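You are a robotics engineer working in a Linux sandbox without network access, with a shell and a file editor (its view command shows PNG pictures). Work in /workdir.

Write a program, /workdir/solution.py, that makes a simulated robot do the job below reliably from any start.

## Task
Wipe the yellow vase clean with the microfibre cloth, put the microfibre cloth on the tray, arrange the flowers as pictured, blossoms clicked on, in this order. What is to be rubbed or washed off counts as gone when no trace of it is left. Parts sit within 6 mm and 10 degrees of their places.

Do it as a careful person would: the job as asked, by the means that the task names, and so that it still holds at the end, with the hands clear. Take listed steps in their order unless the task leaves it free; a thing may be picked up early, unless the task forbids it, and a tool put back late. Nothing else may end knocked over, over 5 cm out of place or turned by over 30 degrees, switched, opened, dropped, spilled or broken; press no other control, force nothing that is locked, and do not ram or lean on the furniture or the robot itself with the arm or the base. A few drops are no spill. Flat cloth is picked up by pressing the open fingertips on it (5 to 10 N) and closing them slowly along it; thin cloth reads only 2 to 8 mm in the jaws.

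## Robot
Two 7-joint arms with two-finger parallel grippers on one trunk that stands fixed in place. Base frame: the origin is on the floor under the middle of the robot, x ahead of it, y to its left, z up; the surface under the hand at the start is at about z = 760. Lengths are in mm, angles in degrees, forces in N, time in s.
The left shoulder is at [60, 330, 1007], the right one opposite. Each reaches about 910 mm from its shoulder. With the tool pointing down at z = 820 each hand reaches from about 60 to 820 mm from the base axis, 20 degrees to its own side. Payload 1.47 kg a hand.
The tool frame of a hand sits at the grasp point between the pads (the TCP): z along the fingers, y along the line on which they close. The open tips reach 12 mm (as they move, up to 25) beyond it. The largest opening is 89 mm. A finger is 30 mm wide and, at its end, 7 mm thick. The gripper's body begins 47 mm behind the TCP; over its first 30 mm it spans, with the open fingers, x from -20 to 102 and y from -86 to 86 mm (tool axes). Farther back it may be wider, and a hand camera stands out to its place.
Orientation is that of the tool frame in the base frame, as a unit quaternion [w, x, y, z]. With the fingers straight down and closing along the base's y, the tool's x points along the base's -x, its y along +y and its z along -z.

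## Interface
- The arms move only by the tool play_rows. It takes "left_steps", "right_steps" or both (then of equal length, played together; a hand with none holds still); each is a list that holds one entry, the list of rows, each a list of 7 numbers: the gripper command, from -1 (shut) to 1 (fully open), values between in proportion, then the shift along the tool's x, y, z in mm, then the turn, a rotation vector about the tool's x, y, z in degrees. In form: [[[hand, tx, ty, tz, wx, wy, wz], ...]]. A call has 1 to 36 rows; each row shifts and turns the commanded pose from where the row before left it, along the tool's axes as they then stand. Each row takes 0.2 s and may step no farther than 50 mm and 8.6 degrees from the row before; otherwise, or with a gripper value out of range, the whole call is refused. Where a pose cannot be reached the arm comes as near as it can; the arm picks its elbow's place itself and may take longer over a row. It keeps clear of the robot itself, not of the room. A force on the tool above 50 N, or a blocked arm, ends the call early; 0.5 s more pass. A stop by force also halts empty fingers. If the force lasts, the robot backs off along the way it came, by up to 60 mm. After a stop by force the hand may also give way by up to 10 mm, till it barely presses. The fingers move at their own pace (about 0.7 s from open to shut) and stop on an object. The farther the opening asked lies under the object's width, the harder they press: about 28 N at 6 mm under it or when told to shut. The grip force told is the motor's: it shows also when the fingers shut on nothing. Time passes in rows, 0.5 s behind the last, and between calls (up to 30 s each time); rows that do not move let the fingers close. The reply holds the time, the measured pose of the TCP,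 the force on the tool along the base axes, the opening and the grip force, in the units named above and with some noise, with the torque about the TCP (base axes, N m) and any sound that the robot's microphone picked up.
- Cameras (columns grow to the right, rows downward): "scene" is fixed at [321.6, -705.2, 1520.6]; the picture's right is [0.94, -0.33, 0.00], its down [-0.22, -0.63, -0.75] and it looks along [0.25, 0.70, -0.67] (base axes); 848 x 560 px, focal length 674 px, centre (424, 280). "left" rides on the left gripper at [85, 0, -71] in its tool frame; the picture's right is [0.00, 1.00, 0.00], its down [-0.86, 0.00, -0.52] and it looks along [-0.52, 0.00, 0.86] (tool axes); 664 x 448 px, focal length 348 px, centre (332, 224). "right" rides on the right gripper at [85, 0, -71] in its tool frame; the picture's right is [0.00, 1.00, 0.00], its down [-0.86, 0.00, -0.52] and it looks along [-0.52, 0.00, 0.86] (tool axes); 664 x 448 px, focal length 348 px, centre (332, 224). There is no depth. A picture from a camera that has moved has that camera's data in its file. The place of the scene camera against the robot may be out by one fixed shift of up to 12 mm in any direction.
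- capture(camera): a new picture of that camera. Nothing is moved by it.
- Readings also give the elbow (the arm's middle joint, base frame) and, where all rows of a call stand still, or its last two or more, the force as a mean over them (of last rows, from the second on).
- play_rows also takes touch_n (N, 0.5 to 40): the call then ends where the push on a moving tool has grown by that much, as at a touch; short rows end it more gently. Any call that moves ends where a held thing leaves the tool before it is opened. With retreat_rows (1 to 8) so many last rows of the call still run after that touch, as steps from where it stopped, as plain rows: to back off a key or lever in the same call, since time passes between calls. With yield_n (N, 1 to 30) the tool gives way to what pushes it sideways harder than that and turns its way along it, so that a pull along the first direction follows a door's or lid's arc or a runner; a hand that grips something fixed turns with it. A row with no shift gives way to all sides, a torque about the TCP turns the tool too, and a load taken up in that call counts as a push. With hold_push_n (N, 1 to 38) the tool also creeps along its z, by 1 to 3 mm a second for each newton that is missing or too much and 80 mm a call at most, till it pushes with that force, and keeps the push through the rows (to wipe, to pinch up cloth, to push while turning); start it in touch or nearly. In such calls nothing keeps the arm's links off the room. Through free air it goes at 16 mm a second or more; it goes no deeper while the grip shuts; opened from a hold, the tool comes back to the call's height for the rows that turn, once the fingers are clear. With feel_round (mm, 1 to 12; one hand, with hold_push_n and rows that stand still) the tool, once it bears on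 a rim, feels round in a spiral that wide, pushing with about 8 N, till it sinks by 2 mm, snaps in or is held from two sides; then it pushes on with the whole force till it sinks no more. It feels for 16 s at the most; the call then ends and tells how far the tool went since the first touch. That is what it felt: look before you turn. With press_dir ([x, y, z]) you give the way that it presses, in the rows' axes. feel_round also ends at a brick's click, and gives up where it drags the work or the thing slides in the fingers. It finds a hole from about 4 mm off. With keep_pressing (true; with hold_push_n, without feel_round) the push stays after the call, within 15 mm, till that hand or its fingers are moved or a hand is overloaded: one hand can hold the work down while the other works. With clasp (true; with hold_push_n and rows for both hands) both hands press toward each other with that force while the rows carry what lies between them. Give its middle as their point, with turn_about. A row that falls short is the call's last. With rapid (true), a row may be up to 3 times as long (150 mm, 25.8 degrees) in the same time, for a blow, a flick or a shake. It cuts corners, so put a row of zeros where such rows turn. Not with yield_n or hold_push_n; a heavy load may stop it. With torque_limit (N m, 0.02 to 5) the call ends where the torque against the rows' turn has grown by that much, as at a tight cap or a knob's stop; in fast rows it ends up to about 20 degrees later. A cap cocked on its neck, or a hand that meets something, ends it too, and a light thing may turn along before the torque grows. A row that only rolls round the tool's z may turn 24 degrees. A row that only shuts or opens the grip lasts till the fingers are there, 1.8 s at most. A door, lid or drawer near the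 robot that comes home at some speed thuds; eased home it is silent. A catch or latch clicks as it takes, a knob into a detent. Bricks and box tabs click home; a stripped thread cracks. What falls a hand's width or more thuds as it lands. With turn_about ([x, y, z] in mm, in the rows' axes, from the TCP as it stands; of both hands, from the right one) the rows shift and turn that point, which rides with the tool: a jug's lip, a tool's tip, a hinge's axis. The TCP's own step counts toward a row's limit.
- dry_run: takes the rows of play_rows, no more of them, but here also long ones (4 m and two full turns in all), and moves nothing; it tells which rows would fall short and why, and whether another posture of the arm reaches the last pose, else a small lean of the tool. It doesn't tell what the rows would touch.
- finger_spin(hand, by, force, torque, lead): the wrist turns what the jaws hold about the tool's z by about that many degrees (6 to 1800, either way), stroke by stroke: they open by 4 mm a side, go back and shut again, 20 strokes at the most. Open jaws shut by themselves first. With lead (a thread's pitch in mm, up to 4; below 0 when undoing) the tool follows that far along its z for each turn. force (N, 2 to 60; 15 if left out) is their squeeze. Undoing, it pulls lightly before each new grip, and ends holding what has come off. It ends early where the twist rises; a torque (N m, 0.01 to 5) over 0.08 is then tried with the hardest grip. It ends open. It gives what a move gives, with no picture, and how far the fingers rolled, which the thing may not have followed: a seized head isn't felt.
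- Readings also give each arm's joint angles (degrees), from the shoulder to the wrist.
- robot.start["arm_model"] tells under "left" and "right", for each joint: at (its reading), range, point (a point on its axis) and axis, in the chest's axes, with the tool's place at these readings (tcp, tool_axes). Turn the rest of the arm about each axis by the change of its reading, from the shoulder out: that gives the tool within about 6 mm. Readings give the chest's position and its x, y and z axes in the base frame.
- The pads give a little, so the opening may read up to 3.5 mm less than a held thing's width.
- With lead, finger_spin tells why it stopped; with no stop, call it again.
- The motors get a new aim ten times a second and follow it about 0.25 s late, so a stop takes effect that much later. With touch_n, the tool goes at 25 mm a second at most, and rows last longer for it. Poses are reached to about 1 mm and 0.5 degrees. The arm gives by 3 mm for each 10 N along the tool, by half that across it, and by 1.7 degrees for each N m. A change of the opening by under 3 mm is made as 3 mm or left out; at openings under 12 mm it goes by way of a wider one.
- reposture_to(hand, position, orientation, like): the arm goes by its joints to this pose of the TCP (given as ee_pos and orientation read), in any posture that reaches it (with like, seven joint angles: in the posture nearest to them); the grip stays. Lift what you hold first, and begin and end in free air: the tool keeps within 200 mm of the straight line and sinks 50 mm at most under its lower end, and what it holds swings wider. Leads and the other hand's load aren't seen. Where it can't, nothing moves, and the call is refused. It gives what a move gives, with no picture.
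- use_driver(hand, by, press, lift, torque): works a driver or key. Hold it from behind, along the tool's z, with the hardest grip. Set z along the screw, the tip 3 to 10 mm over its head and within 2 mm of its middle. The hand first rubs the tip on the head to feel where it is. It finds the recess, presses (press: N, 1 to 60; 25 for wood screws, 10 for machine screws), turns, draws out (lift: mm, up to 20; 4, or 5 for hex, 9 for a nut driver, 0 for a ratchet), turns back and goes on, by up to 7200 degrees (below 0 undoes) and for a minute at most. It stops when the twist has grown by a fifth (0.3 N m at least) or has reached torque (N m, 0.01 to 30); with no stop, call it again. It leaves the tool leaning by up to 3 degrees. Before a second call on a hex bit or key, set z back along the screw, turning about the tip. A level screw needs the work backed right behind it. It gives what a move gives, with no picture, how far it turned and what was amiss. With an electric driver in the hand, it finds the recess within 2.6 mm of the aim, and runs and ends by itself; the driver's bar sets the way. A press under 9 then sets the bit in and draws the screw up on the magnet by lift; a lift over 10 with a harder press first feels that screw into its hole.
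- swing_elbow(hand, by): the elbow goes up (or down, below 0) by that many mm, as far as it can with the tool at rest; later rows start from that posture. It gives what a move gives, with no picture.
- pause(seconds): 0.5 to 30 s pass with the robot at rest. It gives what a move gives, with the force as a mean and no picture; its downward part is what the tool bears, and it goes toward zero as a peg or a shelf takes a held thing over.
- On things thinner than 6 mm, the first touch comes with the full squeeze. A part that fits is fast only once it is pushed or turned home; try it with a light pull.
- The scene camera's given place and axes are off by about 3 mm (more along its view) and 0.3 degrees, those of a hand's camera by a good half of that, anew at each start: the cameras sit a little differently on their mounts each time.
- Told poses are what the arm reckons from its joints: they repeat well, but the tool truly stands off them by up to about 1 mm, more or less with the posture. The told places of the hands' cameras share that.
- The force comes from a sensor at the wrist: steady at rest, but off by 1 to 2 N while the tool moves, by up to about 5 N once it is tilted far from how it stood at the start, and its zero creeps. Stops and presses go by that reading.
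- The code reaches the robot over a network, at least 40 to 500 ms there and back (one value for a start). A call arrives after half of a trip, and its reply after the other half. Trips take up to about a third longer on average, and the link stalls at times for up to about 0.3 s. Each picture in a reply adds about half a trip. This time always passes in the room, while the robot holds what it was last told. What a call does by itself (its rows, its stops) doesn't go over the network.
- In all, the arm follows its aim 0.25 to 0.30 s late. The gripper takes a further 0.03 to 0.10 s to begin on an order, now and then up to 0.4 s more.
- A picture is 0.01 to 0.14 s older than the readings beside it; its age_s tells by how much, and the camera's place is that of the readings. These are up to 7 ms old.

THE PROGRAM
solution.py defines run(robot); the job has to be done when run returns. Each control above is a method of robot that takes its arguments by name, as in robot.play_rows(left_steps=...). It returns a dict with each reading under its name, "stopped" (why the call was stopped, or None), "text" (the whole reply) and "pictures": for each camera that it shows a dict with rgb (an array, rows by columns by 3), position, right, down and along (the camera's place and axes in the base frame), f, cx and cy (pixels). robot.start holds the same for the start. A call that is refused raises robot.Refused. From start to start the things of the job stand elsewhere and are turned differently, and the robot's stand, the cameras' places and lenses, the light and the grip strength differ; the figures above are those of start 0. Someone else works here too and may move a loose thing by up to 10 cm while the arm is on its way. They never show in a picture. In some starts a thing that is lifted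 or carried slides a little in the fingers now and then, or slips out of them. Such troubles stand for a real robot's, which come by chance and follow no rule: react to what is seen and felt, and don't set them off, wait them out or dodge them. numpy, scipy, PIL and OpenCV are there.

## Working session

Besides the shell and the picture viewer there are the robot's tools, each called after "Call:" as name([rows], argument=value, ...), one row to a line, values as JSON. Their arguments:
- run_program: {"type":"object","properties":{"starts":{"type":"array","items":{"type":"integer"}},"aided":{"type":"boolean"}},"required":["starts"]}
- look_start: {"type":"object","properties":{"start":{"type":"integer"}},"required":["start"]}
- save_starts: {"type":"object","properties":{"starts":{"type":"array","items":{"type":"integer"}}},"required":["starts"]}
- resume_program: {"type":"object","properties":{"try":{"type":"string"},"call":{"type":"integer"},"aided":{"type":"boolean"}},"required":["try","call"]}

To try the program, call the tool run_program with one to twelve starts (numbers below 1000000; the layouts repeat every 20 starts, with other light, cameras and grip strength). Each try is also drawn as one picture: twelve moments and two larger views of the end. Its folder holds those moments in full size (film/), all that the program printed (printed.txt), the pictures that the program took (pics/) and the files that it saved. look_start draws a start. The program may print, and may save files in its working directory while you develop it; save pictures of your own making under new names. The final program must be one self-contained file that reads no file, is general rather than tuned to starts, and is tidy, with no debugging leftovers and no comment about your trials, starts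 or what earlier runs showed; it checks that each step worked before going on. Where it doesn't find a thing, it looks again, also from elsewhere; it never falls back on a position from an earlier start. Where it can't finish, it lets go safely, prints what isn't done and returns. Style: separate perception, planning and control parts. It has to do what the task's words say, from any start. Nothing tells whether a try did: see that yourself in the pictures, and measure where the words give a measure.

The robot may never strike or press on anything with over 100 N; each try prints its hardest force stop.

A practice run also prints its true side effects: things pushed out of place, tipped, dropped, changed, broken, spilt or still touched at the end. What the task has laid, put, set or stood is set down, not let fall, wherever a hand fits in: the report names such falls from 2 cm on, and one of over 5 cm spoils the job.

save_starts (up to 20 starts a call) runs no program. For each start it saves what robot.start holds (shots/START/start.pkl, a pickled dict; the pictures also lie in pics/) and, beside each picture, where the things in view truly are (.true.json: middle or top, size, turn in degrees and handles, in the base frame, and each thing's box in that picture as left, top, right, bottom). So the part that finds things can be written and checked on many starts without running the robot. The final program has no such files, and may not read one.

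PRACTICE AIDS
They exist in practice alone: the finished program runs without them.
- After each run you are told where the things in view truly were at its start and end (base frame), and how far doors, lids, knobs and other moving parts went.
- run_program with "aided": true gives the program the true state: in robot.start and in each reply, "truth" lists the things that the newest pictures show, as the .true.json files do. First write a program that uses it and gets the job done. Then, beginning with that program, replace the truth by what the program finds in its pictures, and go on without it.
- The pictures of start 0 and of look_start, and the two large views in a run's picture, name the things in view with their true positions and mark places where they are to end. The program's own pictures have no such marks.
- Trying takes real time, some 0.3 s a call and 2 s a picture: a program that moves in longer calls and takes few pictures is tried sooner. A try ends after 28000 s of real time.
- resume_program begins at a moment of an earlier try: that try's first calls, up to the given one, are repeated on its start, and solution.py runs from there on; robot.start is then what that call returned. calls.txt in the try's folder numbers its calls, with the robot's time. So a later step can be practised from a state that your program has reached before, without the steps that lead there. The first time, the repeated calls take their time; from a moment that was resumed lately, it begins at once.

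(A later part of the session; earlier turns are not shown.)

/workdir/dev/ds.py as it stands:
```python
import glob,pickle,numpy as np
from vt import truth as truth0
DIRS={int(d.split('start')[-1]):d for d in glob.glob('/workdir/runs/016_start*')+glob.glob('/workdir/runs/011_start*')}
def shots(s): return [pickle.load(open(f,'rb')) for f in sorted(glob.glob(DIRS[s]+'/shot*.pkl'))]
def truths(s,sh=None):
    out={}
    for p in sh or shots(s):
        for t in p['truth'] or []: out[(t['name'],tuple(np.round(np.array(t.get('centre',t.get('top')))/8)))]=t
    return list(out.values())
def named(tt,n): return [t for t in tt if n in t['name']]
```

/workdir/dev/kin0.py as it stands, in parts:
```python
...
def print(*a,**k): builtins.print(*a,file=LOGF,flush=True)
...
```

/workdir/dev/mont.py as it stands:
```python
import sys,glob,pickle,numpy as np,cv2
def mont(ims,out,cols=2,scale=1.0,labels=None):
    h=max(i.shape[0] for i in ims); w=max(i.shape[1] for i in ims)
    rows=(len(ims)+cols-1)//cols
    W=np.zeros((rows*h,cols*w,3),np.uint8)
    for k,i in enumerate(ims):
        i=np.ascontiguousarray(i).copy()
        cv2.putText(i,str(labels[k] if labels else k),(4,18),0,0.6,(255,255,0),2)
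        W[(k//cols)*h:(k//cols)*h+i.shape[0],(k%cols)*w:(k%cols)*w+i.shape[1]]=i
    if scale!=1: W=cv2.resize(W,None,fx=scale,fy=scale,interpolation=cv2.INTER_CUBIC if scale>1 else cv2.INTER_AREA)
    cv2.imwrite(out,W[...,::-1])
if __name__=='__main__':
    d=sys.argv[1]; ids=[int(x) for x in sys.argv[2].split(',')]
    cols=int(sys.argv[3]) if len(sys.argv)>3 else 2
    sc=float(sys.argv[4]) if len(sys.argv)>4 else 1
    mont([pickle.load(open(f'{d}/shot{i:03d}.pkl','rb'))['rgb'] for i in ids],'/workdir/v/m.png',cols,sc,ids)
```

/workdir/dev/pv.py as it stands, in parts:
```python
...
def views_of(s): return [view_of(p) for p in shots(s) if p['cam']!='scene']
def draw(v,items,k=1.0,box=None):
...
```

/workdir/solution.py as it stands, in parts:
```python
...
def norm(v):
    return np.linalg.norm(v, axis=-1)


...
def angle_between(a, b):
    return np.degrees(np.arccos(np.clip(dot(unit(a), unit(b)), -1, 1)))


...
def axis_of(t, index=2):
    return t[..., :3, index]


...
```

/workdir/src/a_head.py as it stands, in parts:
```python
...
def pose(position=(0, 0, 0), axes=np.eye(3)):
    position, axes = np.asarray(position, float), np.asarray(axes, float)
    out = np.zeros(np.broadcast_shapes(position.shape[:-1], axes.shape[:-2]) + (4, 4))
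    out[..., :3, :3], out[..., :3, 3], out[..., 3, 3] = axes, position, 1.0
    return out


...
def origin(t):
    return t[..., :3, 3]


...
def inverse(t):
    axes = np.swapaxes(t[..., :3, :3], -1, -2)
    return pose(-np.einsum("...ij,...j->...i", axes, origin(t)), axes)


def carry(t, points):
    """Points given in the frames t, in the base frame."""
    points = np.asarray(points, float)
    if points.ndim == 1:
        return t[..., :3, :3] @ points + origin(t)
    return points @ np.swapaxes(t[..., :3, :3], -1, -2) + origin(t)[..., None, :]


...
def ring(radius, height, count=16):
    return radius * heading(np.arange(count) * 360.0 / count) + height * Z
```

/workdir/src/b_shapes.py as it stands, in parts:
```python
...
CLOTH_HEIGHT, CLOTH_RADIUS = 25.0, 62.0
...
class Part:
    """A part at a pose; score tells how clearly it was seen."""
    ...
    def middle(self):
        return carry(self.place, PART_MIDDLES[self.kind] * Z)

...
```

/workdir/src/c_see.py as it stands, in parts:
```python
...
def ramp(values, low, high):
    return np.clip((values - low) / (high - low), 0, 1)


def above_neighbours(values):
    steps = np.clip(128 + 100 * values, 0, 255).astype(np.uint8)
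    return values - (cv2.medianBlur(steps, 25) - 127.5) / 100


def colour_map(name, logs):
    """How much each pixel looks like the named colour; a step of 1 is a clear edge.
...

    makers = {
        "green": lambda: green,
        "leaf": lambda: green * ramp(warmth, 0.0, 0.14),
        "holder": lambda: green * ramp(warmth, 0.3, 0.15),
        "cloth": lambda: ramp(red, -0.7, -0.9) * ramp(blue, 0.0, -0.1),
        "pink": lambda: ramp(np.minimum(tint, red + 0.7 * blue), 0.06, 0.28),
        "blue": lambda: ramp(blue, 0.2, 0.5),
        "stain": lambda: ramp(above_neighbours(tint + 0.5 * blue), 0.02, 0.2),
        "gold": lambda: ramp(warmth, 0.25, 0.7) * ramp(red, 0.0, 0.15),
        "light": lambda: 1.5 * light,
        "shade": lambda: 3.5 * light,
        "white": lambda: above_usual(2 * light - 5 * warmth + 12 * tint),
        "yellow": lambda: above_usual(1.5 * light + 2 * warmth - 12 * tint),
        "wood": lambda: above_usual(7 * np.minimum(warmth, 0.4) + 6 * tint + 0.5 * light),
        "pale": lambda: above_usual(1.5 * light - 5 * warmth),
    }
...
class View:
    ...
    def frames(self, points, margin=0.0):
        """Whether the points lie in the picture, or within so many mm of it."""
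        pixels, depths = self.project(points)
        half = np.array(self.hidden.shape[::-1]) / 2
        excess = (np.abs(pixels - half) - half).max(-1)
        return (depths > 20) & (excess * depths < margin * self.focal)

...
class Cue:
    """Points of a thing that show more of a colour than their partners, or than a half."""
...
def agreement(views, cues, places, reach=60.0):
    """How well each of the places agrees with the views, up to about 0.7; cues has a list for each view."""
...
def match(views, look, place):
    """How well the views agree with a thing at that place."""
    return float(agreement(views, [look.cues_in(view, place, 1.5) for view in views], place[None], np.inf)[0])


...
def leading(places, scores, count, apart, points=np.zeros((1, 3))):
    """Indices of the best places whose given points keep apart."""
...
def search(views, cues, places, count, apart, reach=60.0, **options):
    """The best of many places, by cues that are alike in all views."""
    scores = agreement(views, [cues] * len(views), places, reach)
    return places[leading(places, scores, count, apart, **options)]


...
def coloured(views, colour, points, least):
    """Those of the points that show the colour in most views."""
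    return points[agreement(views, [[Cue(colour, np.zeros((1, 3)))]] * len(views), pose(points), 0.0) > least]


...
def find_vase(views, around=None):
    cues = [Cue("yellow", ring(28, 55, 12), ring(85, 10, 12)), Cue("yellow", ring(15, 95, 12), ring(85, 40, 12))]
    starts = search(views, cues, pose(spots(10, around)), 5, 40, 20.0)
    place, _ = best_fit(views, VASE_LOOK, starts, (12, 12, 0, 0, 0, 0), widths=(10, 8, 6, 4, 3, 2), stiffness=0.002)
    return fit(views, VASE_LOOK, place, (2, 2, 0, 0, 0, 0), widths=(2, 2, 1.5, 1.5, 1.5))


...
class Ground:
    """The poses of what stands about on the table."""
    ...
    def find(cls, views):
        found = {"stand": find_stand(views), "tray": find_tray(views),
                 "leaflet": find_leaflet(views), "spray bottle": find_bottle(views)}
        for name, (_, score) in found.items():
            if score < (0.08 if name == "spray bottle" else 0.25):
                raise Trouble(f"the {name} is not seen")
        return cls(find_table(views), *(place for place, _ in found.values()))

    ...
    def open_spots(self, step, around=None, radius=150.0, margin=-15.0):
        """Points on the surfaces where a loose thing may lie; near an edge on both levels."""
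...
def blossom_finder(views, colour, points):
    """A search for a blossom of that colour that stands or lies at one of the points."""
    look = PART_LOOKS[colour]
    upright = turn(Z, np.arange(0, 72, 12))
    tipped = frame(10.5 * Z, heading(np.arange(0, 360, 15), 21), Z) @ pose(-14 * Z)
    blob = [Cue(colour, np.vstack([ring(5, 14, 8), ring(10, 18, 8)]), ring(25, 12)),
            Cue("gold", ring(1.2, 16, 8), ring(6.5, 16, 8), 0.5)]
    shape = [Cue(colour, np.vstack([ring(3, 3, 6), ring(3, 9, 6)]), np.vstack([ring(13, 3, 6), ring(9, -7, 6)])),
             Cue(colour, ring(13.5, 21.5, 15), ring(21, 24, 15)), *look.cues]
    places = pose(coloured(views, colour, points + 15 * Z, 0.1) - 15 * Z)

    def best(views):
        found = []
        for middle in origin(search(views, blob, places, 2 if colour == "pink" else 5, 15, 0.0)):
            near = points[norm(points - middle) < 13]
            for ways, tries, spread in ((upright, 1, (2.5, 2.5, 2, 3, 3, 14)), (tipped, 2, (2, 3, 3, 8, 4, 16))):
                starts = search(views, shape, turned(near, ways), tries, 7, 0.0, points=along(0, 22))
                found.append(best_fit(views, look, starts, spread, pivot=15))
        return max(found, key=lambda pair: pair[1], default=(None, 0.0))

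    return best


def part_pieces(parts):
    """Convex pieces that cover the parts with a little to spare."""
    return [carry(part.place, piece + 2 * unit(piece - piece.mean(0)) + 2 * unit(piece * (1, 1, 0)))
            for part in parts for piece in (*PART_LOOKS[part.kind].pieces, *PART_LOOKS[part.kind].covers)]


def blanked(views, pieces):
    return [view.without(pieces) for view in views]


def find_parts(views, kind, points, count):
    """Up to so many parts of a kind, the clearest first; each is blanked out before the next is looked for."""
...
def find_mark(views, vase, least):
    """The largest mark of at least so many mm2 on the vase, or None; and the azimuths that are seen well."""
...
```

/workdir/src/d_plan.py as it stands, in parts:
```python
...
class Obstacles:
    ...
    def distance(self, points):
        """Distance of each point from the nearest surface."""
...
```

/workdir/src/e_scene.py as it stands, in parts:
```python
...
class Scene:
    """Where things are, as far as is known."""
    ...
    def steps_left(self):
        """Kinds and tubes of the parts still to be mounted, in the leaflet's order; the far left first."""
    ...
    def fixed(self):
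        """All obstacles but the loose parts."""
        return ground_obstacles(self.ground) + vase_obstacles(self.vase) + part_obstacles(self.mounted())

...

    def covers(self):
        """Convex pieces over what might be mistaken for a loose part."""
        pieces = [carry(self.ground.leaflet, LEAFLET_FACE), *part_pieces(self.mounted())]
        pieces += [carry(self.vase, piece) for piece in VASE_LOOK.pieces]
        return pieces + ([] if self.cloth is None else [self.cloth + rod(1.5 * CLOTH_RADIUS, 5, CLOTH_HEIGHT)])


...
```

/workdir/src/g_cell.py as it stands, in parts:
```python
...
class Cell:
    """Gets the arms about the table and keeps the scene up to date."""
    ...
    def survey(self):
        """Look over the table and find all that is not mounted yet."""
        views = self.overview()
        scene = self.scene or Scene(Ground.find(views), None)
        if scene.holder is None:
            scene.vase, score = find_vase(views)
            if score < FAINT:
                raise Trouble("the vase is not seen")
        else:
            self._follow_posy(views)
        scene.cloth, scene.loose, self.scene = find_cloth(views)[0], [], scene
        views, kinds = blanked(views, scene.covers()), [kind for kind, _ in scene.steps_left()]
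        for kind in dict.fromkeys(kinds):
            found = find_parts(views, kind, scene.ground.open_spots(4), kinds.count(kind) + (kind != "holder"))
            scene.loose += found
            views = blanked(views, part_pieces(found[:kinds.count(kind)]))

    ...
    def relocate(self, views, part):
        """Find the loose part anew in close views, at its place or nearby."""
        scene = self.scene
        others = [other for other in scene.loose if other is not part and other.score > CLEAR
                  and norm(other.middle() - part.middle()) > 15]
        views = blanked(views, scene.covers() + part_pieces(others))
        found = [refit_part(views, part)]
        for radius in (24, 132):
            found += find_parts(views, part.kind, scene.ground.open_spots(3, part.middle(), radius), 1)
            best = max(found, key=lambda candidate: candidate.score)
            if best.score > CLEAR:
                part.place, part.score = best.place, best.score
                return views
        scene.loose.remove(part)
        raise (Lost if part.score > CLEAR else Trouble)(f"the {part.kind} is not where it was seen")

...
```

```bash
cd /workdir/dev; cat > build.sh <<'E'
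#!/bin/bash
# build.sh [dev files...]
cd /workdir/src; out=${OUT:-/workdir/solution.py}
cat [a-h]_*.py > $out
for f in "$@"; do echo >> $out; cat /workdir/dev/$f >> $out; done
python -m py_compile $out && wc -l $out
E
chmod +x build.sh
sed -i "s#\[a-e\]_\*#[a-h]_*#" pv.py
cat > p2.py <<'E'
from pv import *
np.set_printoptions(suppress=True,precision=1)
def match_(tt,n,found):
    T=named(tt,n); out=[]
    for p in found:
        c=p.middle(); t=min(T,key=lambda t:norm(c-t['centre'])); e=c-t['centre']
        out.append('%.2f/%.0f,%.0f/%d%s'%(p.score,norm(e[:2]),e[2],angle_between(axis_of(p.place),Z)-t['tilt'],'!!' if norm(e)>12 else ''))
    return ' '.join(out)
for s in ([int(a) for a in sys.argv[1:]] or sorted(DIRS)):
    V=views_of(s); tt=truths(s); t0=time.time()
    cell=Cell.__new__(Cell); cell.scene=None; cell.overview=lambda:V; cell.survey(); sc=cell.scene
    k=lambda n:[p for p in sc.loose if p.kind==n]
    mk=find_mark(V,sc.vase,40)[0]
    print(s,'t %.0f'%(time.time()-t0),'cloth',(sc.cloth-named(tt,'cloth')[0]['centre'])[:2],'H',match_(tt,'holder',k('holder')),'S',match_(tt,'sprig',k('sprig')))
    print('     P',match_(tt,'pink',k('pink')),'W',match_(tt,'white b',k('white')),'mark',mk and np.array([mk.azimuth-360-named(tt,'yellow')[0]['yaw'],mk.height,mk.sweep,mk.rise]),flush=True)
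    T=lambda n:named(tt,{'white':'white b'}.get(n,n))
    parts=[(p.kind,p.place) for p in sc.loose if min(norm(p.middle()-t['centre']) for t in T(p.kind))<12]
    pickle.dump(dict(ground=vars(sc.ground),vase=sc.vase,cloth=sc.cloth,parts=parts,mark=named(tt,'yellow')[0]['yaw']-96),open(f'/workdir/v/scene{s%20}.pkl','wb'))
E
export OMP_NUM_THREADS=1 OPENBLAS_NUM_THREADS=1; (python p2.py 1 2 3 20 24 25 26 29 > /tmp/a.txt 2>&1 & python p2.py 30 31 32 33 34 35 39 > /tmp/b.txt 2>&1; wait); cat /tmp/a.txt /tmp/b.txt
```

```text
1 t 14 cloth [-1.2 -0.2] H 0.51/1,3/0 S 0.52/3,7/-1 0.45/2,3/0 0.47/2,5/0 0.44/3,3/2 0.44/2,8/3
     P 0.49/3,3/0 0.54/2,3/0 0.45/1,4/0 0.38/2,2/1 W 0.55/0,4/0 0.27/488,-7/71!! mark [-97.8  81.   12.8  15. ]
2 t 12 cloth [-3.5  2.2] H 0.57/1,-1/1 S 0.58/1,0/1 0.54/2,2/0 0.53/2,-4/0 0.59/3,0/0 0.44/1,-4/0
     P 0.59/3,1/0 0.48/4,2/1 0.44/2,0/0 0.38/4,-0/0 W 0.50/1,1/-1 0.38/521,8/-68!! mark [-100.    78.8   10.5    9.8]
3 t 12 cloth [-2.9  1.6] H 0.70/1,1/1 S 0.62/1,0/0 0.66/3,-1/0 0.55/2,-0/2 0.56/1,1/1 0.49/1,0/0
     P 0.54/0,0/0 0.53/2,1/1 0.38/2,0/1 0.37/1,-1/-1 W 0.58/3,2/-3 0.47/336,3/-3!! mark [-97.5  81.   12.   15. ]
20 t 12 cloth [-1.7  1.4] H 0.66/2,-2/1 S 0.60/4,2/-6 0.58/3,-3/0 0.67/4,-1/0 0.61/2,-2/0 0.51/4,-1/0
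     P 0.58/4,-1/0 0.47/2,-2/0 0.56/4,-4/1 0.46/1,3/1 W 0.53/4,-1/0 0.25/573,-1/68!! mark [-93.2  77.4  14.8  17.1]
24 t 12 cloth [-2.8  1. ] H 0.64/1,-3/2 S 0.57/2,-6/3 0.50/2,-2/-1 0.48/3,1/-3 0.48/1,-1/-1 0.46/2,4/0
     P 0.58/1,-2/0 0.48/2,-1/0 0.45/0,-0/1 0.40/2,2/1 W 0.59/3,2/0 0.49/528,3/2!! mark [-94.   85.1   3.    4.9]
25 t 12 cloth [-3.4 -1.2] H 0.52/1,0/2 S 0.53/3,-3/0 0.44/2,3/0 0.46/4,-2/0 0.52/1,1/0 0.20/3,1/-2
     P 0.41/2,0/0 0.43/3,1/0 0.42/2,-0/0 0.41/2,1/0 W 0.51/3,1/0 0.34/519,-11/1!! mark [-95.8  83.2  15.8  14.2]
26 t 12 cloth [0.3 1.6] H 0.53/1,3/0 S 0.68/4,-3/0 0.66/3,0/1 0.60/2,-2/0 0.59/2,3/-1 0.53/2,-1/0
     P 0.49/4,-1/0 0.55/5,-1/1 0.51/4,1/1 0.47/1,1/0 W 0.53/5,-0/0 0.39/482,5/0!! mark [-99.4  80.2  12.9  15.8]
29 t 11 cloth [-2.6 -1.4] H 0.43/4,-2/4 S 0.64/4,-2/0 0.46/3,8/-6 0.46/10,-2/4 0.36/4,-4/0 0.32/1,3/31 0.20/3,-3/0
     P 0.37/5,-1/1 0.36/6,-2/0 0.34/4,-1/0 0.29/6,-0/0 W 0.24/927,2/0!! 0.41/617,5/-67!! mark [-83.9  87.4   7.1   9.4]
30 t 12 cloth [-0.4  2.9] H 0.56/1,1/0 S 0.64/2,6/0 0.62/1,5/-1 0.61/2,5/0 0.45/9,7/-11 0.42/2,-0/0
     P 0.56/3,4/0 0.52/2,2/0 0.49/2,2/0 0.40/2,-0/0 W 0.56/3,5/1 0.34/376,7/1!! mark [-98.2  79.5   9.8  15. ]
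31 t 13 cloth [-2.3 -0.9] H 0.64/1,2/0 S 0.63/4,1/0 0.57/2,3/0 0.57/3,3/0 0.50/2,4/0 0.40/8,1/3
     P 0.60/2,2/1 0.53/1,2/0 0.51/4,2/1 0.46/3,2/0 W 0.59/3,3/0 0.46/572,-2/67!! mark [-99.5  80.2  13.5  15.8]
32 t 12 cloth [-4.   0.6] H 0.69/2,4/1 S 0.64/1,2/0 0.62/3,2/0 0.58/2,7/-10 0.57/3,-2/3 0.65/3,1/0
     P 0.69/4,2/0 0.62/1,2/0 0.61/1,2/0 0.21/8,-0/0 W 0.68/1,3/0 0.42/548,4/1!! mark [-94.   77.2  12.   15.8]
33 t 13 cloth [-3.3 -1.8] H 0.59/1,2/0 S 0.61/2,1/-1 0.60/1,4/-1 0.58/1,3/0 0.61/2,3/0 0.57/1,0/-1
     P 0.59/1,1/0 0.59/1,2/0 0.53/2,2/1 0.51/1,2/0 W 0.66/3,2/0 0.39/391,4/68!! mark [-97.5  80.2  12.   15.8]
34 t 12 cloth [-1.4  0.4] H 0.52/1,-1/1 S 0.57/1,2/0 0.55/2,2/1 0.50/2,4/0 0.42/1,4/2 0.38/1,3/0
     P 0.44/3,2/0 0.43/1,1/0 0.51/1,4/1 0.40/3,1/0 W 0.59/1,3/1 0.29/552,4/71!! mark [-98.7  83.8  10.3  11.8]
35 t 10 cloth [-1.8  0.9] H 0.66/2,3/2 S 0.63/2,1/0 0.60/1,2/0 0.59/1,2/0 0.54/1,3/0 0.29/2,10/36
     P 0.61/2,2/0 0.60/2,1/0 0.46/3,3/0 0.46/2,2/1 W 0.65/2,2/1 0.47/423,4/0!! mark [-101.    79.5   10.5    9. ]
39 t 12 cloth [-3.2 -3.9] H 0.58/2,4/0 S 0.63/1,2/0 0.64/3,2/0 0.59/2,4/0 0.57/1,3/0 0.49/6,15/-5!!
     P 0.58/4,3/0 0.52/1,3/0 0.49/0,3/0 0.49/1,1/1 W 0.68/4,3/0 0.36/394,-7/71!! mark None
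```

```bash
cd /workdir/dev; cat > p7.py <<'E'
from pv import *
ims=[]
for s in (24,3,35,29,31,32):
    V=views_of(s); tt=truths(s)
    cell=Cell.__new__(Cell); cell.scene=None; cell.overview=lambda:V; cell.survey(); sc=cell.scene
    W=blanked(V,sc.covers())
    ps=[p for p in sc.loose if p.kind=='white'][-1:]
    if s==29: ps.append(Part('white',pose(np.array(named(tt,'white b')[0]['centre'])-12*Z)))
    for p in ps:
        c=p.middle(); vs=[v for v in W if v.frames(c,0)]; print(s,c.round(),carry(inverse(sc.ground.tray),c).round(),round(p.score,2),len(vs),[round(match([v],PART_LOOKS['white'],p.place),2) for v in vs])
        ims+=[draw(v,[(PART_LOOKS['white'],p.place)] if i%2==0 else [],3,(c,30)) for i,v in enumerate((vs*8)[:8])]
mont(ims,'/workdir/v/m.png',8)
E
python p7.py
```

```text
24 [613. 137. 774.] [-49. 123.  14.] 0.49 5 [0.32, 0.36, 0.39, 0.35, 0.3]
3 [696. 163. 775.] [-44. 123.  15.] 0.47 4 [0.36, 0.36, 0.35, 0.31]
35 [637. 136. 775.] [-25. 123.  15.] 0.47 5 [0.37, 0.37, 0.33, 0.3, 0.29]
29 [631. 287. 774.] [-30. 123.  14.] 0.41 5 [0.32, 0.29, 0.31, 0.38, 0.0]
29 [ 360. -267.  769.] [-301. -431.    9.] 1.0 6 [0.15, 0.11, 0.11, 0.05, 0.05, 0.13]
31 [788. 378. 769.] [-11. 130.   9.] 0.46 2 [0.36, 0.43]
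32 [787. 139. 775.] [-23. 124.  15.] 0.42 3 [0.32, 0.36, 0.26]
```

View /workdir/v/m.png

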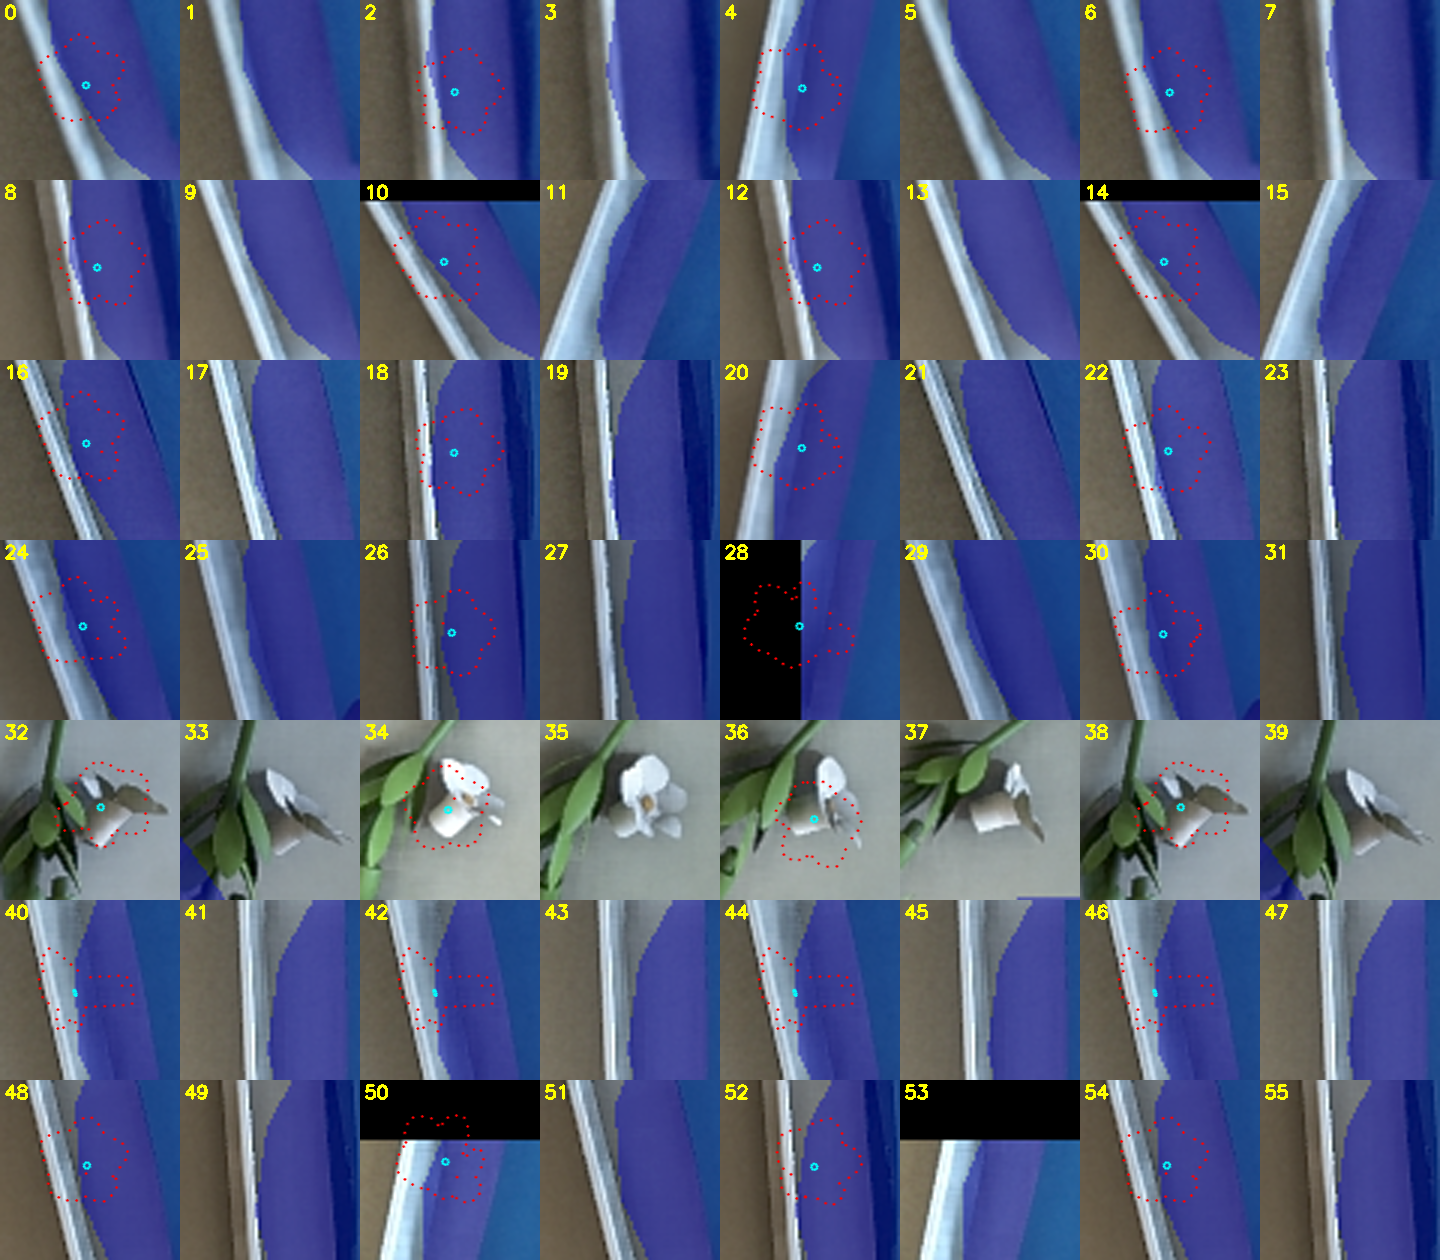

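```bash
cd /workdir/src && python - <<'E'
s=open('e_scene.py').read()
s=s.replace('''    def covers(self):
        """Convex pieces over what might be mistaken for a loose part."""''','''    def covers(self, kind):
        """Convex pieces over what might be mistaken for a loose part of that kind."""''')
s=s.replace('''        return pieces + ([] if self.cloth is None else [self.cloth + rod(1.5 * CLOTH_RADIUS, 5, CLOTH_HEIGHT)])
''','''        if self.cloth is not None and kind not in BLOSSOM_LOOKS:
            pieces.append(self.cloth + rod(1.5 * CLOTH_RADIUS, 5, CLOTH_HEIGHT))
        return pieces
''')
open('e_scene.py','w').write(s)
s=open('g_cell.py').read()
s=s.replace('''        views, kinds = blanked(views, scene.covers()), [kind for kind, _ in scene.steps_left()]
        for kind in dict.fromkeys(kinds):
            found = find_parts(views, kind, scene.ground.open_spots(4), kinds.count(kind) + (kind != "holder"))
''','''        kinds = [kind for kind, _ in scene.steps_left()]
        for kind in dict.fromkeys(kinds):
            found = find_parts(blanked(views, scene.covers(kind)), kind, scene.ground.open_spots(4),
                               kinds.count(kind) + (kind != "holder"))
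''').replace("scene.covers() + part_pieces(others)","scene.covers(part.kind) + part_pieces(others)")
open('g_cell.py','w').write(s)
E
cd ../dev; cat > p8.py <<'E'
from pv import *
s=29; V=views_of(s); tt=truths(s); c=np.array(named(tt,'white b')[0]['centre'],float)
cell=Cell.__new__(Cell); cell.scene=None; cell.overview=lambda:V; cell.survey(); sc=cell.scene
print([(p.middle().round(),round(p.score,2)) for p in sc.loose if p.kind=='white'])
for W in (blanked(V,sc.covers('white')),blanked(V,sc.covers('white')+part_pieces([p for p in sc.loose if p.kind in('sprig','pink')]))):
    f=find_parts(W,'white',sc.ground.open_spots(3,c,20),1); print([(p.middle().round(),round(p.score,2),angle_between(axis_of(p.place),Z)) for p in f])
    pts=sc.ground.open_spots(4); colour='white'
    blob = [Cue(colour, np.vstack([ring(5, 14, 8), ring(10, 18, 8)]), ring(25, 12)),Cue("gold", ring(1.2, 16, 8), ring(6.5, 16, 8), 0.5)]
    places = pose(coloured(W, colour, pts + 15 * Z, 0.1) - 15 * Z); print(len(places),norm(origin(places)-c).min())
    B=search(W,blob,places,40,15,0.0); print(np.round(norm(origin(B)-c)).astype(int)); print(agreement(W,[blob]*len(W),B,0).round(2))
ims=[]
for v in V:
    if v.frames(c,0):
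        ims.append(draw(v,[(PART_LOOKS['white'],p.place) for p in f],3,(c,30)))
for v in V:
    if v.frames(c,0):
        w=copy.copy(v); w.rgb=np.repeat(np.clip(colour_map('white',v.logs)*70,0,255).astype(np.uint8)[...,None],3,2); ims.append(draw(w,[],3,(c,30)))
mont(ims,'/workdir/v/m.png',len(ims)//2)
E
python p8.py
```

```text
[(array([855., 517., 771.]), 0.24), (array([582., 296., 776.]), 0.23)]
[(array([ 361., -271.,  770.]), 0.36, np.float64(68.31660903195153))]
21988 9.055385138137417
[611 918 613 152 625 870  24 598 704 882 343 704 717 312 671 573 275 676
  67 934 175 586 147 602 474 896 573 724 363 661 338 340 261 119 271 214
 566 592 653 560]
[0.43 0.39 0.34 0.33 0.32 0.31 0.3  0.3  0.29 0.29 0.29 0.27 0.26 0.26
 0.26 0.26 0.26 0.25 0.25 0.25 0.25 0.25 0.25 0.25 0.24 0.24 0.24 0.24
 0.23 0.23 0.23 0.23 0.23 0.23 0.23 0.23 0.23 0.23 0.22 0.22]
[(array([ 376., -264.,  770.]), 0.28, np.float64(67.2126297704314))]
21958 9.055385138137417
[611 918 613 625 870 152 598 704 882 343 704 717 671 573 676 934 175 586
 602 474 896 573 724 363 330 661 261 119 271 214  63 566 592 653 560 312
 604 197 177 545]
[0.43 0.39 0.34 0.32 0.31 0.3  0.3  0.29 0.29 0.29 0.27 0.26 0.26 0.26
 0.25 0.25 0.25 0.25 0.25 0.24 0.24 0.24 0.24 0.23 0.23 0.23 0.23 0.23
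 0.23 0.23 0.23 0.23 0.23 0.22 0.22 0.22 0.22 0.22 0.22 0.22]
```

View /workdir/v/m.png

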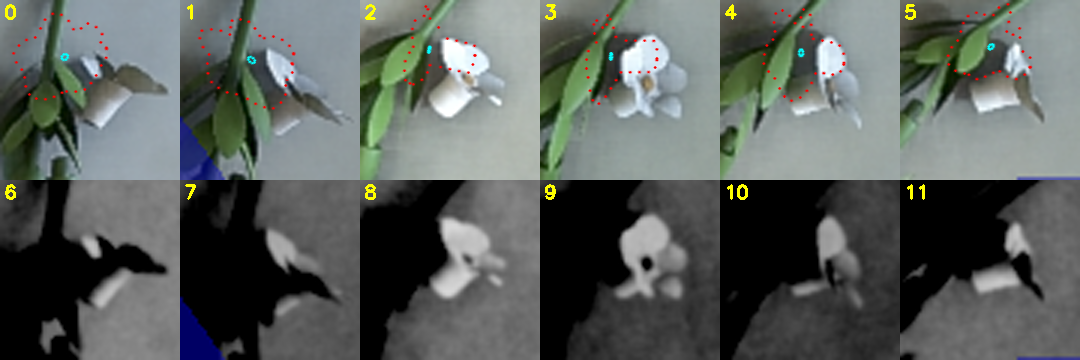

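```bash
cd /workdir/src && python - <<'E'
s=open('c_see.py').read()
s=s.replace('''def above_neighbours(values):
    steps = np.clip(128 + 100 * values, 0, 255).astype(np.uint8)
    return values - (cv2.medianBlur(steps, 25) - 127.5) / 100
''','''def above_neighbours(values, size):
    """The values less the median of so many pixels around."""
    values = values - np.median(values[::8, ::8])
    steps = np.clip(128 + 70 * values, 0, 255).astype(np.uint8)
    return values - (cv2.medianBlur(steps, size) - 127.5) / 70
''')
s=s.replace("above_neighbours(tint + 0.5 * blue)","above_neighbours(tint + 0.5 * blue, 25)")
s=s.replace('''        "gold": ''','''        "odd": lambda: ramp(np.abs(above_neighbours(light, 61)), 0.08, 0.3) * ramp(np.abs(tint + 0.05), 0.25, 0.15),
        "gold": ''')
s=s.replace('''            Cue("gold", ring(1.2, 16, 8), ring(6.5, 16, 8), 0.5)]
''','''            Cue("gold", ring(1.2, 16, 8), ring(6.5, 16, 8), 0.5)]
    if colour == "white":  # its shaded sides are darker than the table
        blob.append(Cue("odd", blob[0].inner, ring(28, 12), 1.5))
''')
s=s.replace('''    places = pose(coloured(views, colour, points + 15 * Z, 0.1) - 15 * Z)
''','''    places = pose(coloured(views, blob[-1].colour if colour == "white" else colour, points + 15 * Z, -0.2) - 15 * Z)
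''').replace("2 if colour == \"pink\" else 5, 15","2 if colour == \"pink\" else 6, 15")
s=s.replace("blob[-1].colour if colour","\"odd\" if colour")
open('c_see.py','w').write(s)
s=open('e_scene.py').read()
s=s.replace('''    def covers(self, kind):''','''    def spots_for(self, kind, step, around=None, radius=150.0):
        """Points on the surfaces where a loose part of that kind may be."""
        points = self.ground.open_spots(step, around, radius)
        return points if kind == "sprig" else points[self.fixed().distance(points + 14 * Z) > 1]

    def covers(self, kind):''')
open('e_scene.py','w').write(s)
s=open('g_cell.py').read()
s=s.replace("scene.ground.open_spots(4),","scene.spots_for(kind, 4),").replace("scene.ground.open_spots(3, part.middle(), radius)","scene.spots_for(part.kind, 3, part.middle(), radius)")
open('g_cell.py','w').write(s)
E
cd ../dev; export OMP_NUM_THREADS=1 OPENBLAS_NUM_THREADS=1; (python p2.py 1 2 3 20 24 25 26 29 > /tmp/a.txt 2>&1 & python p2.py 30 31 32 33 34 35 39 > /tmp/b.txt 2>&1; wait); cat /tmp/a.txt /tmp/b.txt | grep -v cloth | sed 's/mark.*//'
```

```text
     P 0.54/2,3/0 0.49/3,3/0 0.45/1,4/0 0.38/2,2/1 W 0.55/0,4/0 0.22/502,-8/68!! 
     P 0.59/3,1/0 0.48/4,2/1 0.44/2,0/0 0.38/4,-0/0 W 0.22/390,3/-68!! 0.22/523,7/0!! 
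     P 0.54/0,0/0 0.53/2,1/1 0.38/2,0/1 0.37/1,-1/-1 W 0.56/3,1/-4 0.27/292,2/-3!! 
     P 0.47/2,-2/0 0.56/4,-4/1 0.58/4,-1/0 0.46/1,3/1 W 0.53/4,-1/0 0.29/445,7/0!! 
     P 0.45/0,-0/1 0.58/1,-2/0 0.48/2,-1/0 0.40/2,2/1 W 0.59/3,2/0 0.22/498,3/0!! 
     P 0.42/2,-0/0 0.41/2,0/0 0.43/3,1/0 0.41/2,1/0 W 0.51/3,1/0 0.32/359,-14/70!! 
     P 0.49/4,-1/0 0.51/4,1/1 0.55/5,-1/1 0.47/1,1/0 W 0.53/5,-0/0 0.30/387,1/0!! 
     P 0.36/6,-2/0 0.37/5,-1/1 0.34/4,-1/0 0.29/6,-0/0 W 0.20/632,6/0!! 0.21/619,5/0!! 
     P 0.56/3,4/0 0.52/2,2/0 0.49/2,2/0 0.40/2,-0/0 W 0.56/3,5/1 0.23/339,15/0!! 
     P 0.60/2,2/1 0.53/1,2/0 0.51/4,2/1 0.46/3,2/0 W 0.59/3,3/0 0.23/283,-2/68!! 
     P 0.69/4,2/0 0.62/1,2/0 0.61/1,2/0 0.34/4,-0/-1 W 0.68/1,3/0 0.23/359,-1/67!! 
     P 0.59/1,2/0 0.59/1,1/0 0.53/2,2/1 0.50/1,2/0 W 0.66/3,2/0 0.22/192,-1/70!! 
     P 0.51/1,4/1 0.44/3,2/0 0.43/1,1/0 0.40/3,1/0 W 0.59/1,3/1 0.32/415,-1/70!! 
     P 0.61/2,2/0 0.60/2,1/0 0.46/3,3/0 0.46/2,2/1 W 0.65/2,2/1 0.20/359,2/0!! 
     P 0.58/4,3/0 0.52/1,3/0 0.49/0,3/0 0.48/1,2/1 W 0.68/4,3/0 0.24/253,-13/73!! 
```

```bash
cd /workdir/dev; cat > p8.py <<'E'
from pv import *
ims=[]
for s in (29,2,3):
    V=views_of(s); tt=truths(s); c=np.array(named(tt,'white b')[0]['centre'],float)
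    g=Ground.find(V); sc=Scene(g,find_vase(V)[0]); W=blanked(V,sc.covers('white')); pts=sc.spots_for('white',4); P=pose(pts); near=norm(pts+10*Z-c)<10
    inner=np.vstack([ring(5, 14, 8), ring(10, 18, 8)]); ball=np.vstack([ring(4, 10, 6), ring(9, 12, 8)])
    for name,cues in dict(white=[Cue('white',inner,ring(25,12))],gold=[Cue("gold", ring(1.2, 16, 8), ring(6.5, 16, 8))],odd=[Cue('odd',inner,ring(28,12))],odd2=[Cue('odd',ball,ring(30,8,14))],white2=[Cue('white',ball,ring(30,8,14))],
        shade=[Cue('shade',ball,ring(30,8,14),1,True)],lev=[Cue('odd',ball)]).items():
        a=agreement(W,[cues]*len(W),P,0); b=a[near].max(); L=leading(P,a,60,15); print(s,name,'true %.2f'%b,'rank',(a[L]>b).sum(),'best %.2f'%a.max(),pts[a.argmax()])
    v=[v for v in W if v.frames(c,0)][-1]; w=copy.copy(v); w.rgb=np.repeat(np.clip(colour_map('odd',v.logs)*255,0,255).astype(np.uint8)[...,None],3,2); ims+=[draw(v,[]),draw(w,[])]
mont(ims,'/workdir/v/m.png',2,0.9)
E
python p8.py
```

```text
29 white true 0.34 rank 23 best 0.50 [ 220. -208.  760.]
29 gold true 0.00 rank 60 best 0.28 [836. 224. 760.]
29 odd true 0.52 rank 1 best 0.59 [ 372. -216.  760.]
29 odd2 true 0.51 rank 7 best 0.65 [ 372. -216.  760.]
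29 white2 true 0.34 rank 49 best 0.55 [ 216. -212.  760.]
29 shade true 0.83 rank 28 best 0.90 [ 472. -244.  760.]
29 lev true 0.40 rank 60 best 0.74 [ 372. -216.  760.]
2 white true 0.59 rank 0 best 0.59 [292.  -4. 760.]
2 gold true 0.00 rank 60 best 0.29 [500. -28. 772.]
2 odd true 0.31 rank 60 best 0.63 [ 260. -152.  760.]
2 odd2 true 0.46 rank 60 best 0.68 [ 412. -160.  760.]
2 white2 true 0.55 rank 1 best 0.56 [288.  -8. 760.]
2 shade true 0.68 rank 60 best 0.89 [ 296. -124.  760.]
2 lev true 0.34 rank 60 best 0.73 [736. 360. 760.]
3 white true 0.54 rank 1 best 0.55 [ 512. -124.  772.]
3 gold true 0.10 rank 39 best 0.31 [ 324. -144.  760.]
3 odd true 0.31 rank 60 best 0.63 [ 500. -412.  760.]
3 odd2 true 0.30 rank 60 best 0.67 [ 500. -416.  760.]
3 white2 true 0.46 rank 10 best 0.60 [ 516. -124.  772.]
3 shade true 0.82 rank 34 best 0.91 [ 392. -340.  760.]
3 lev true 0.40 rank 45 best 0.72 [ 716. -144.  760.]
```

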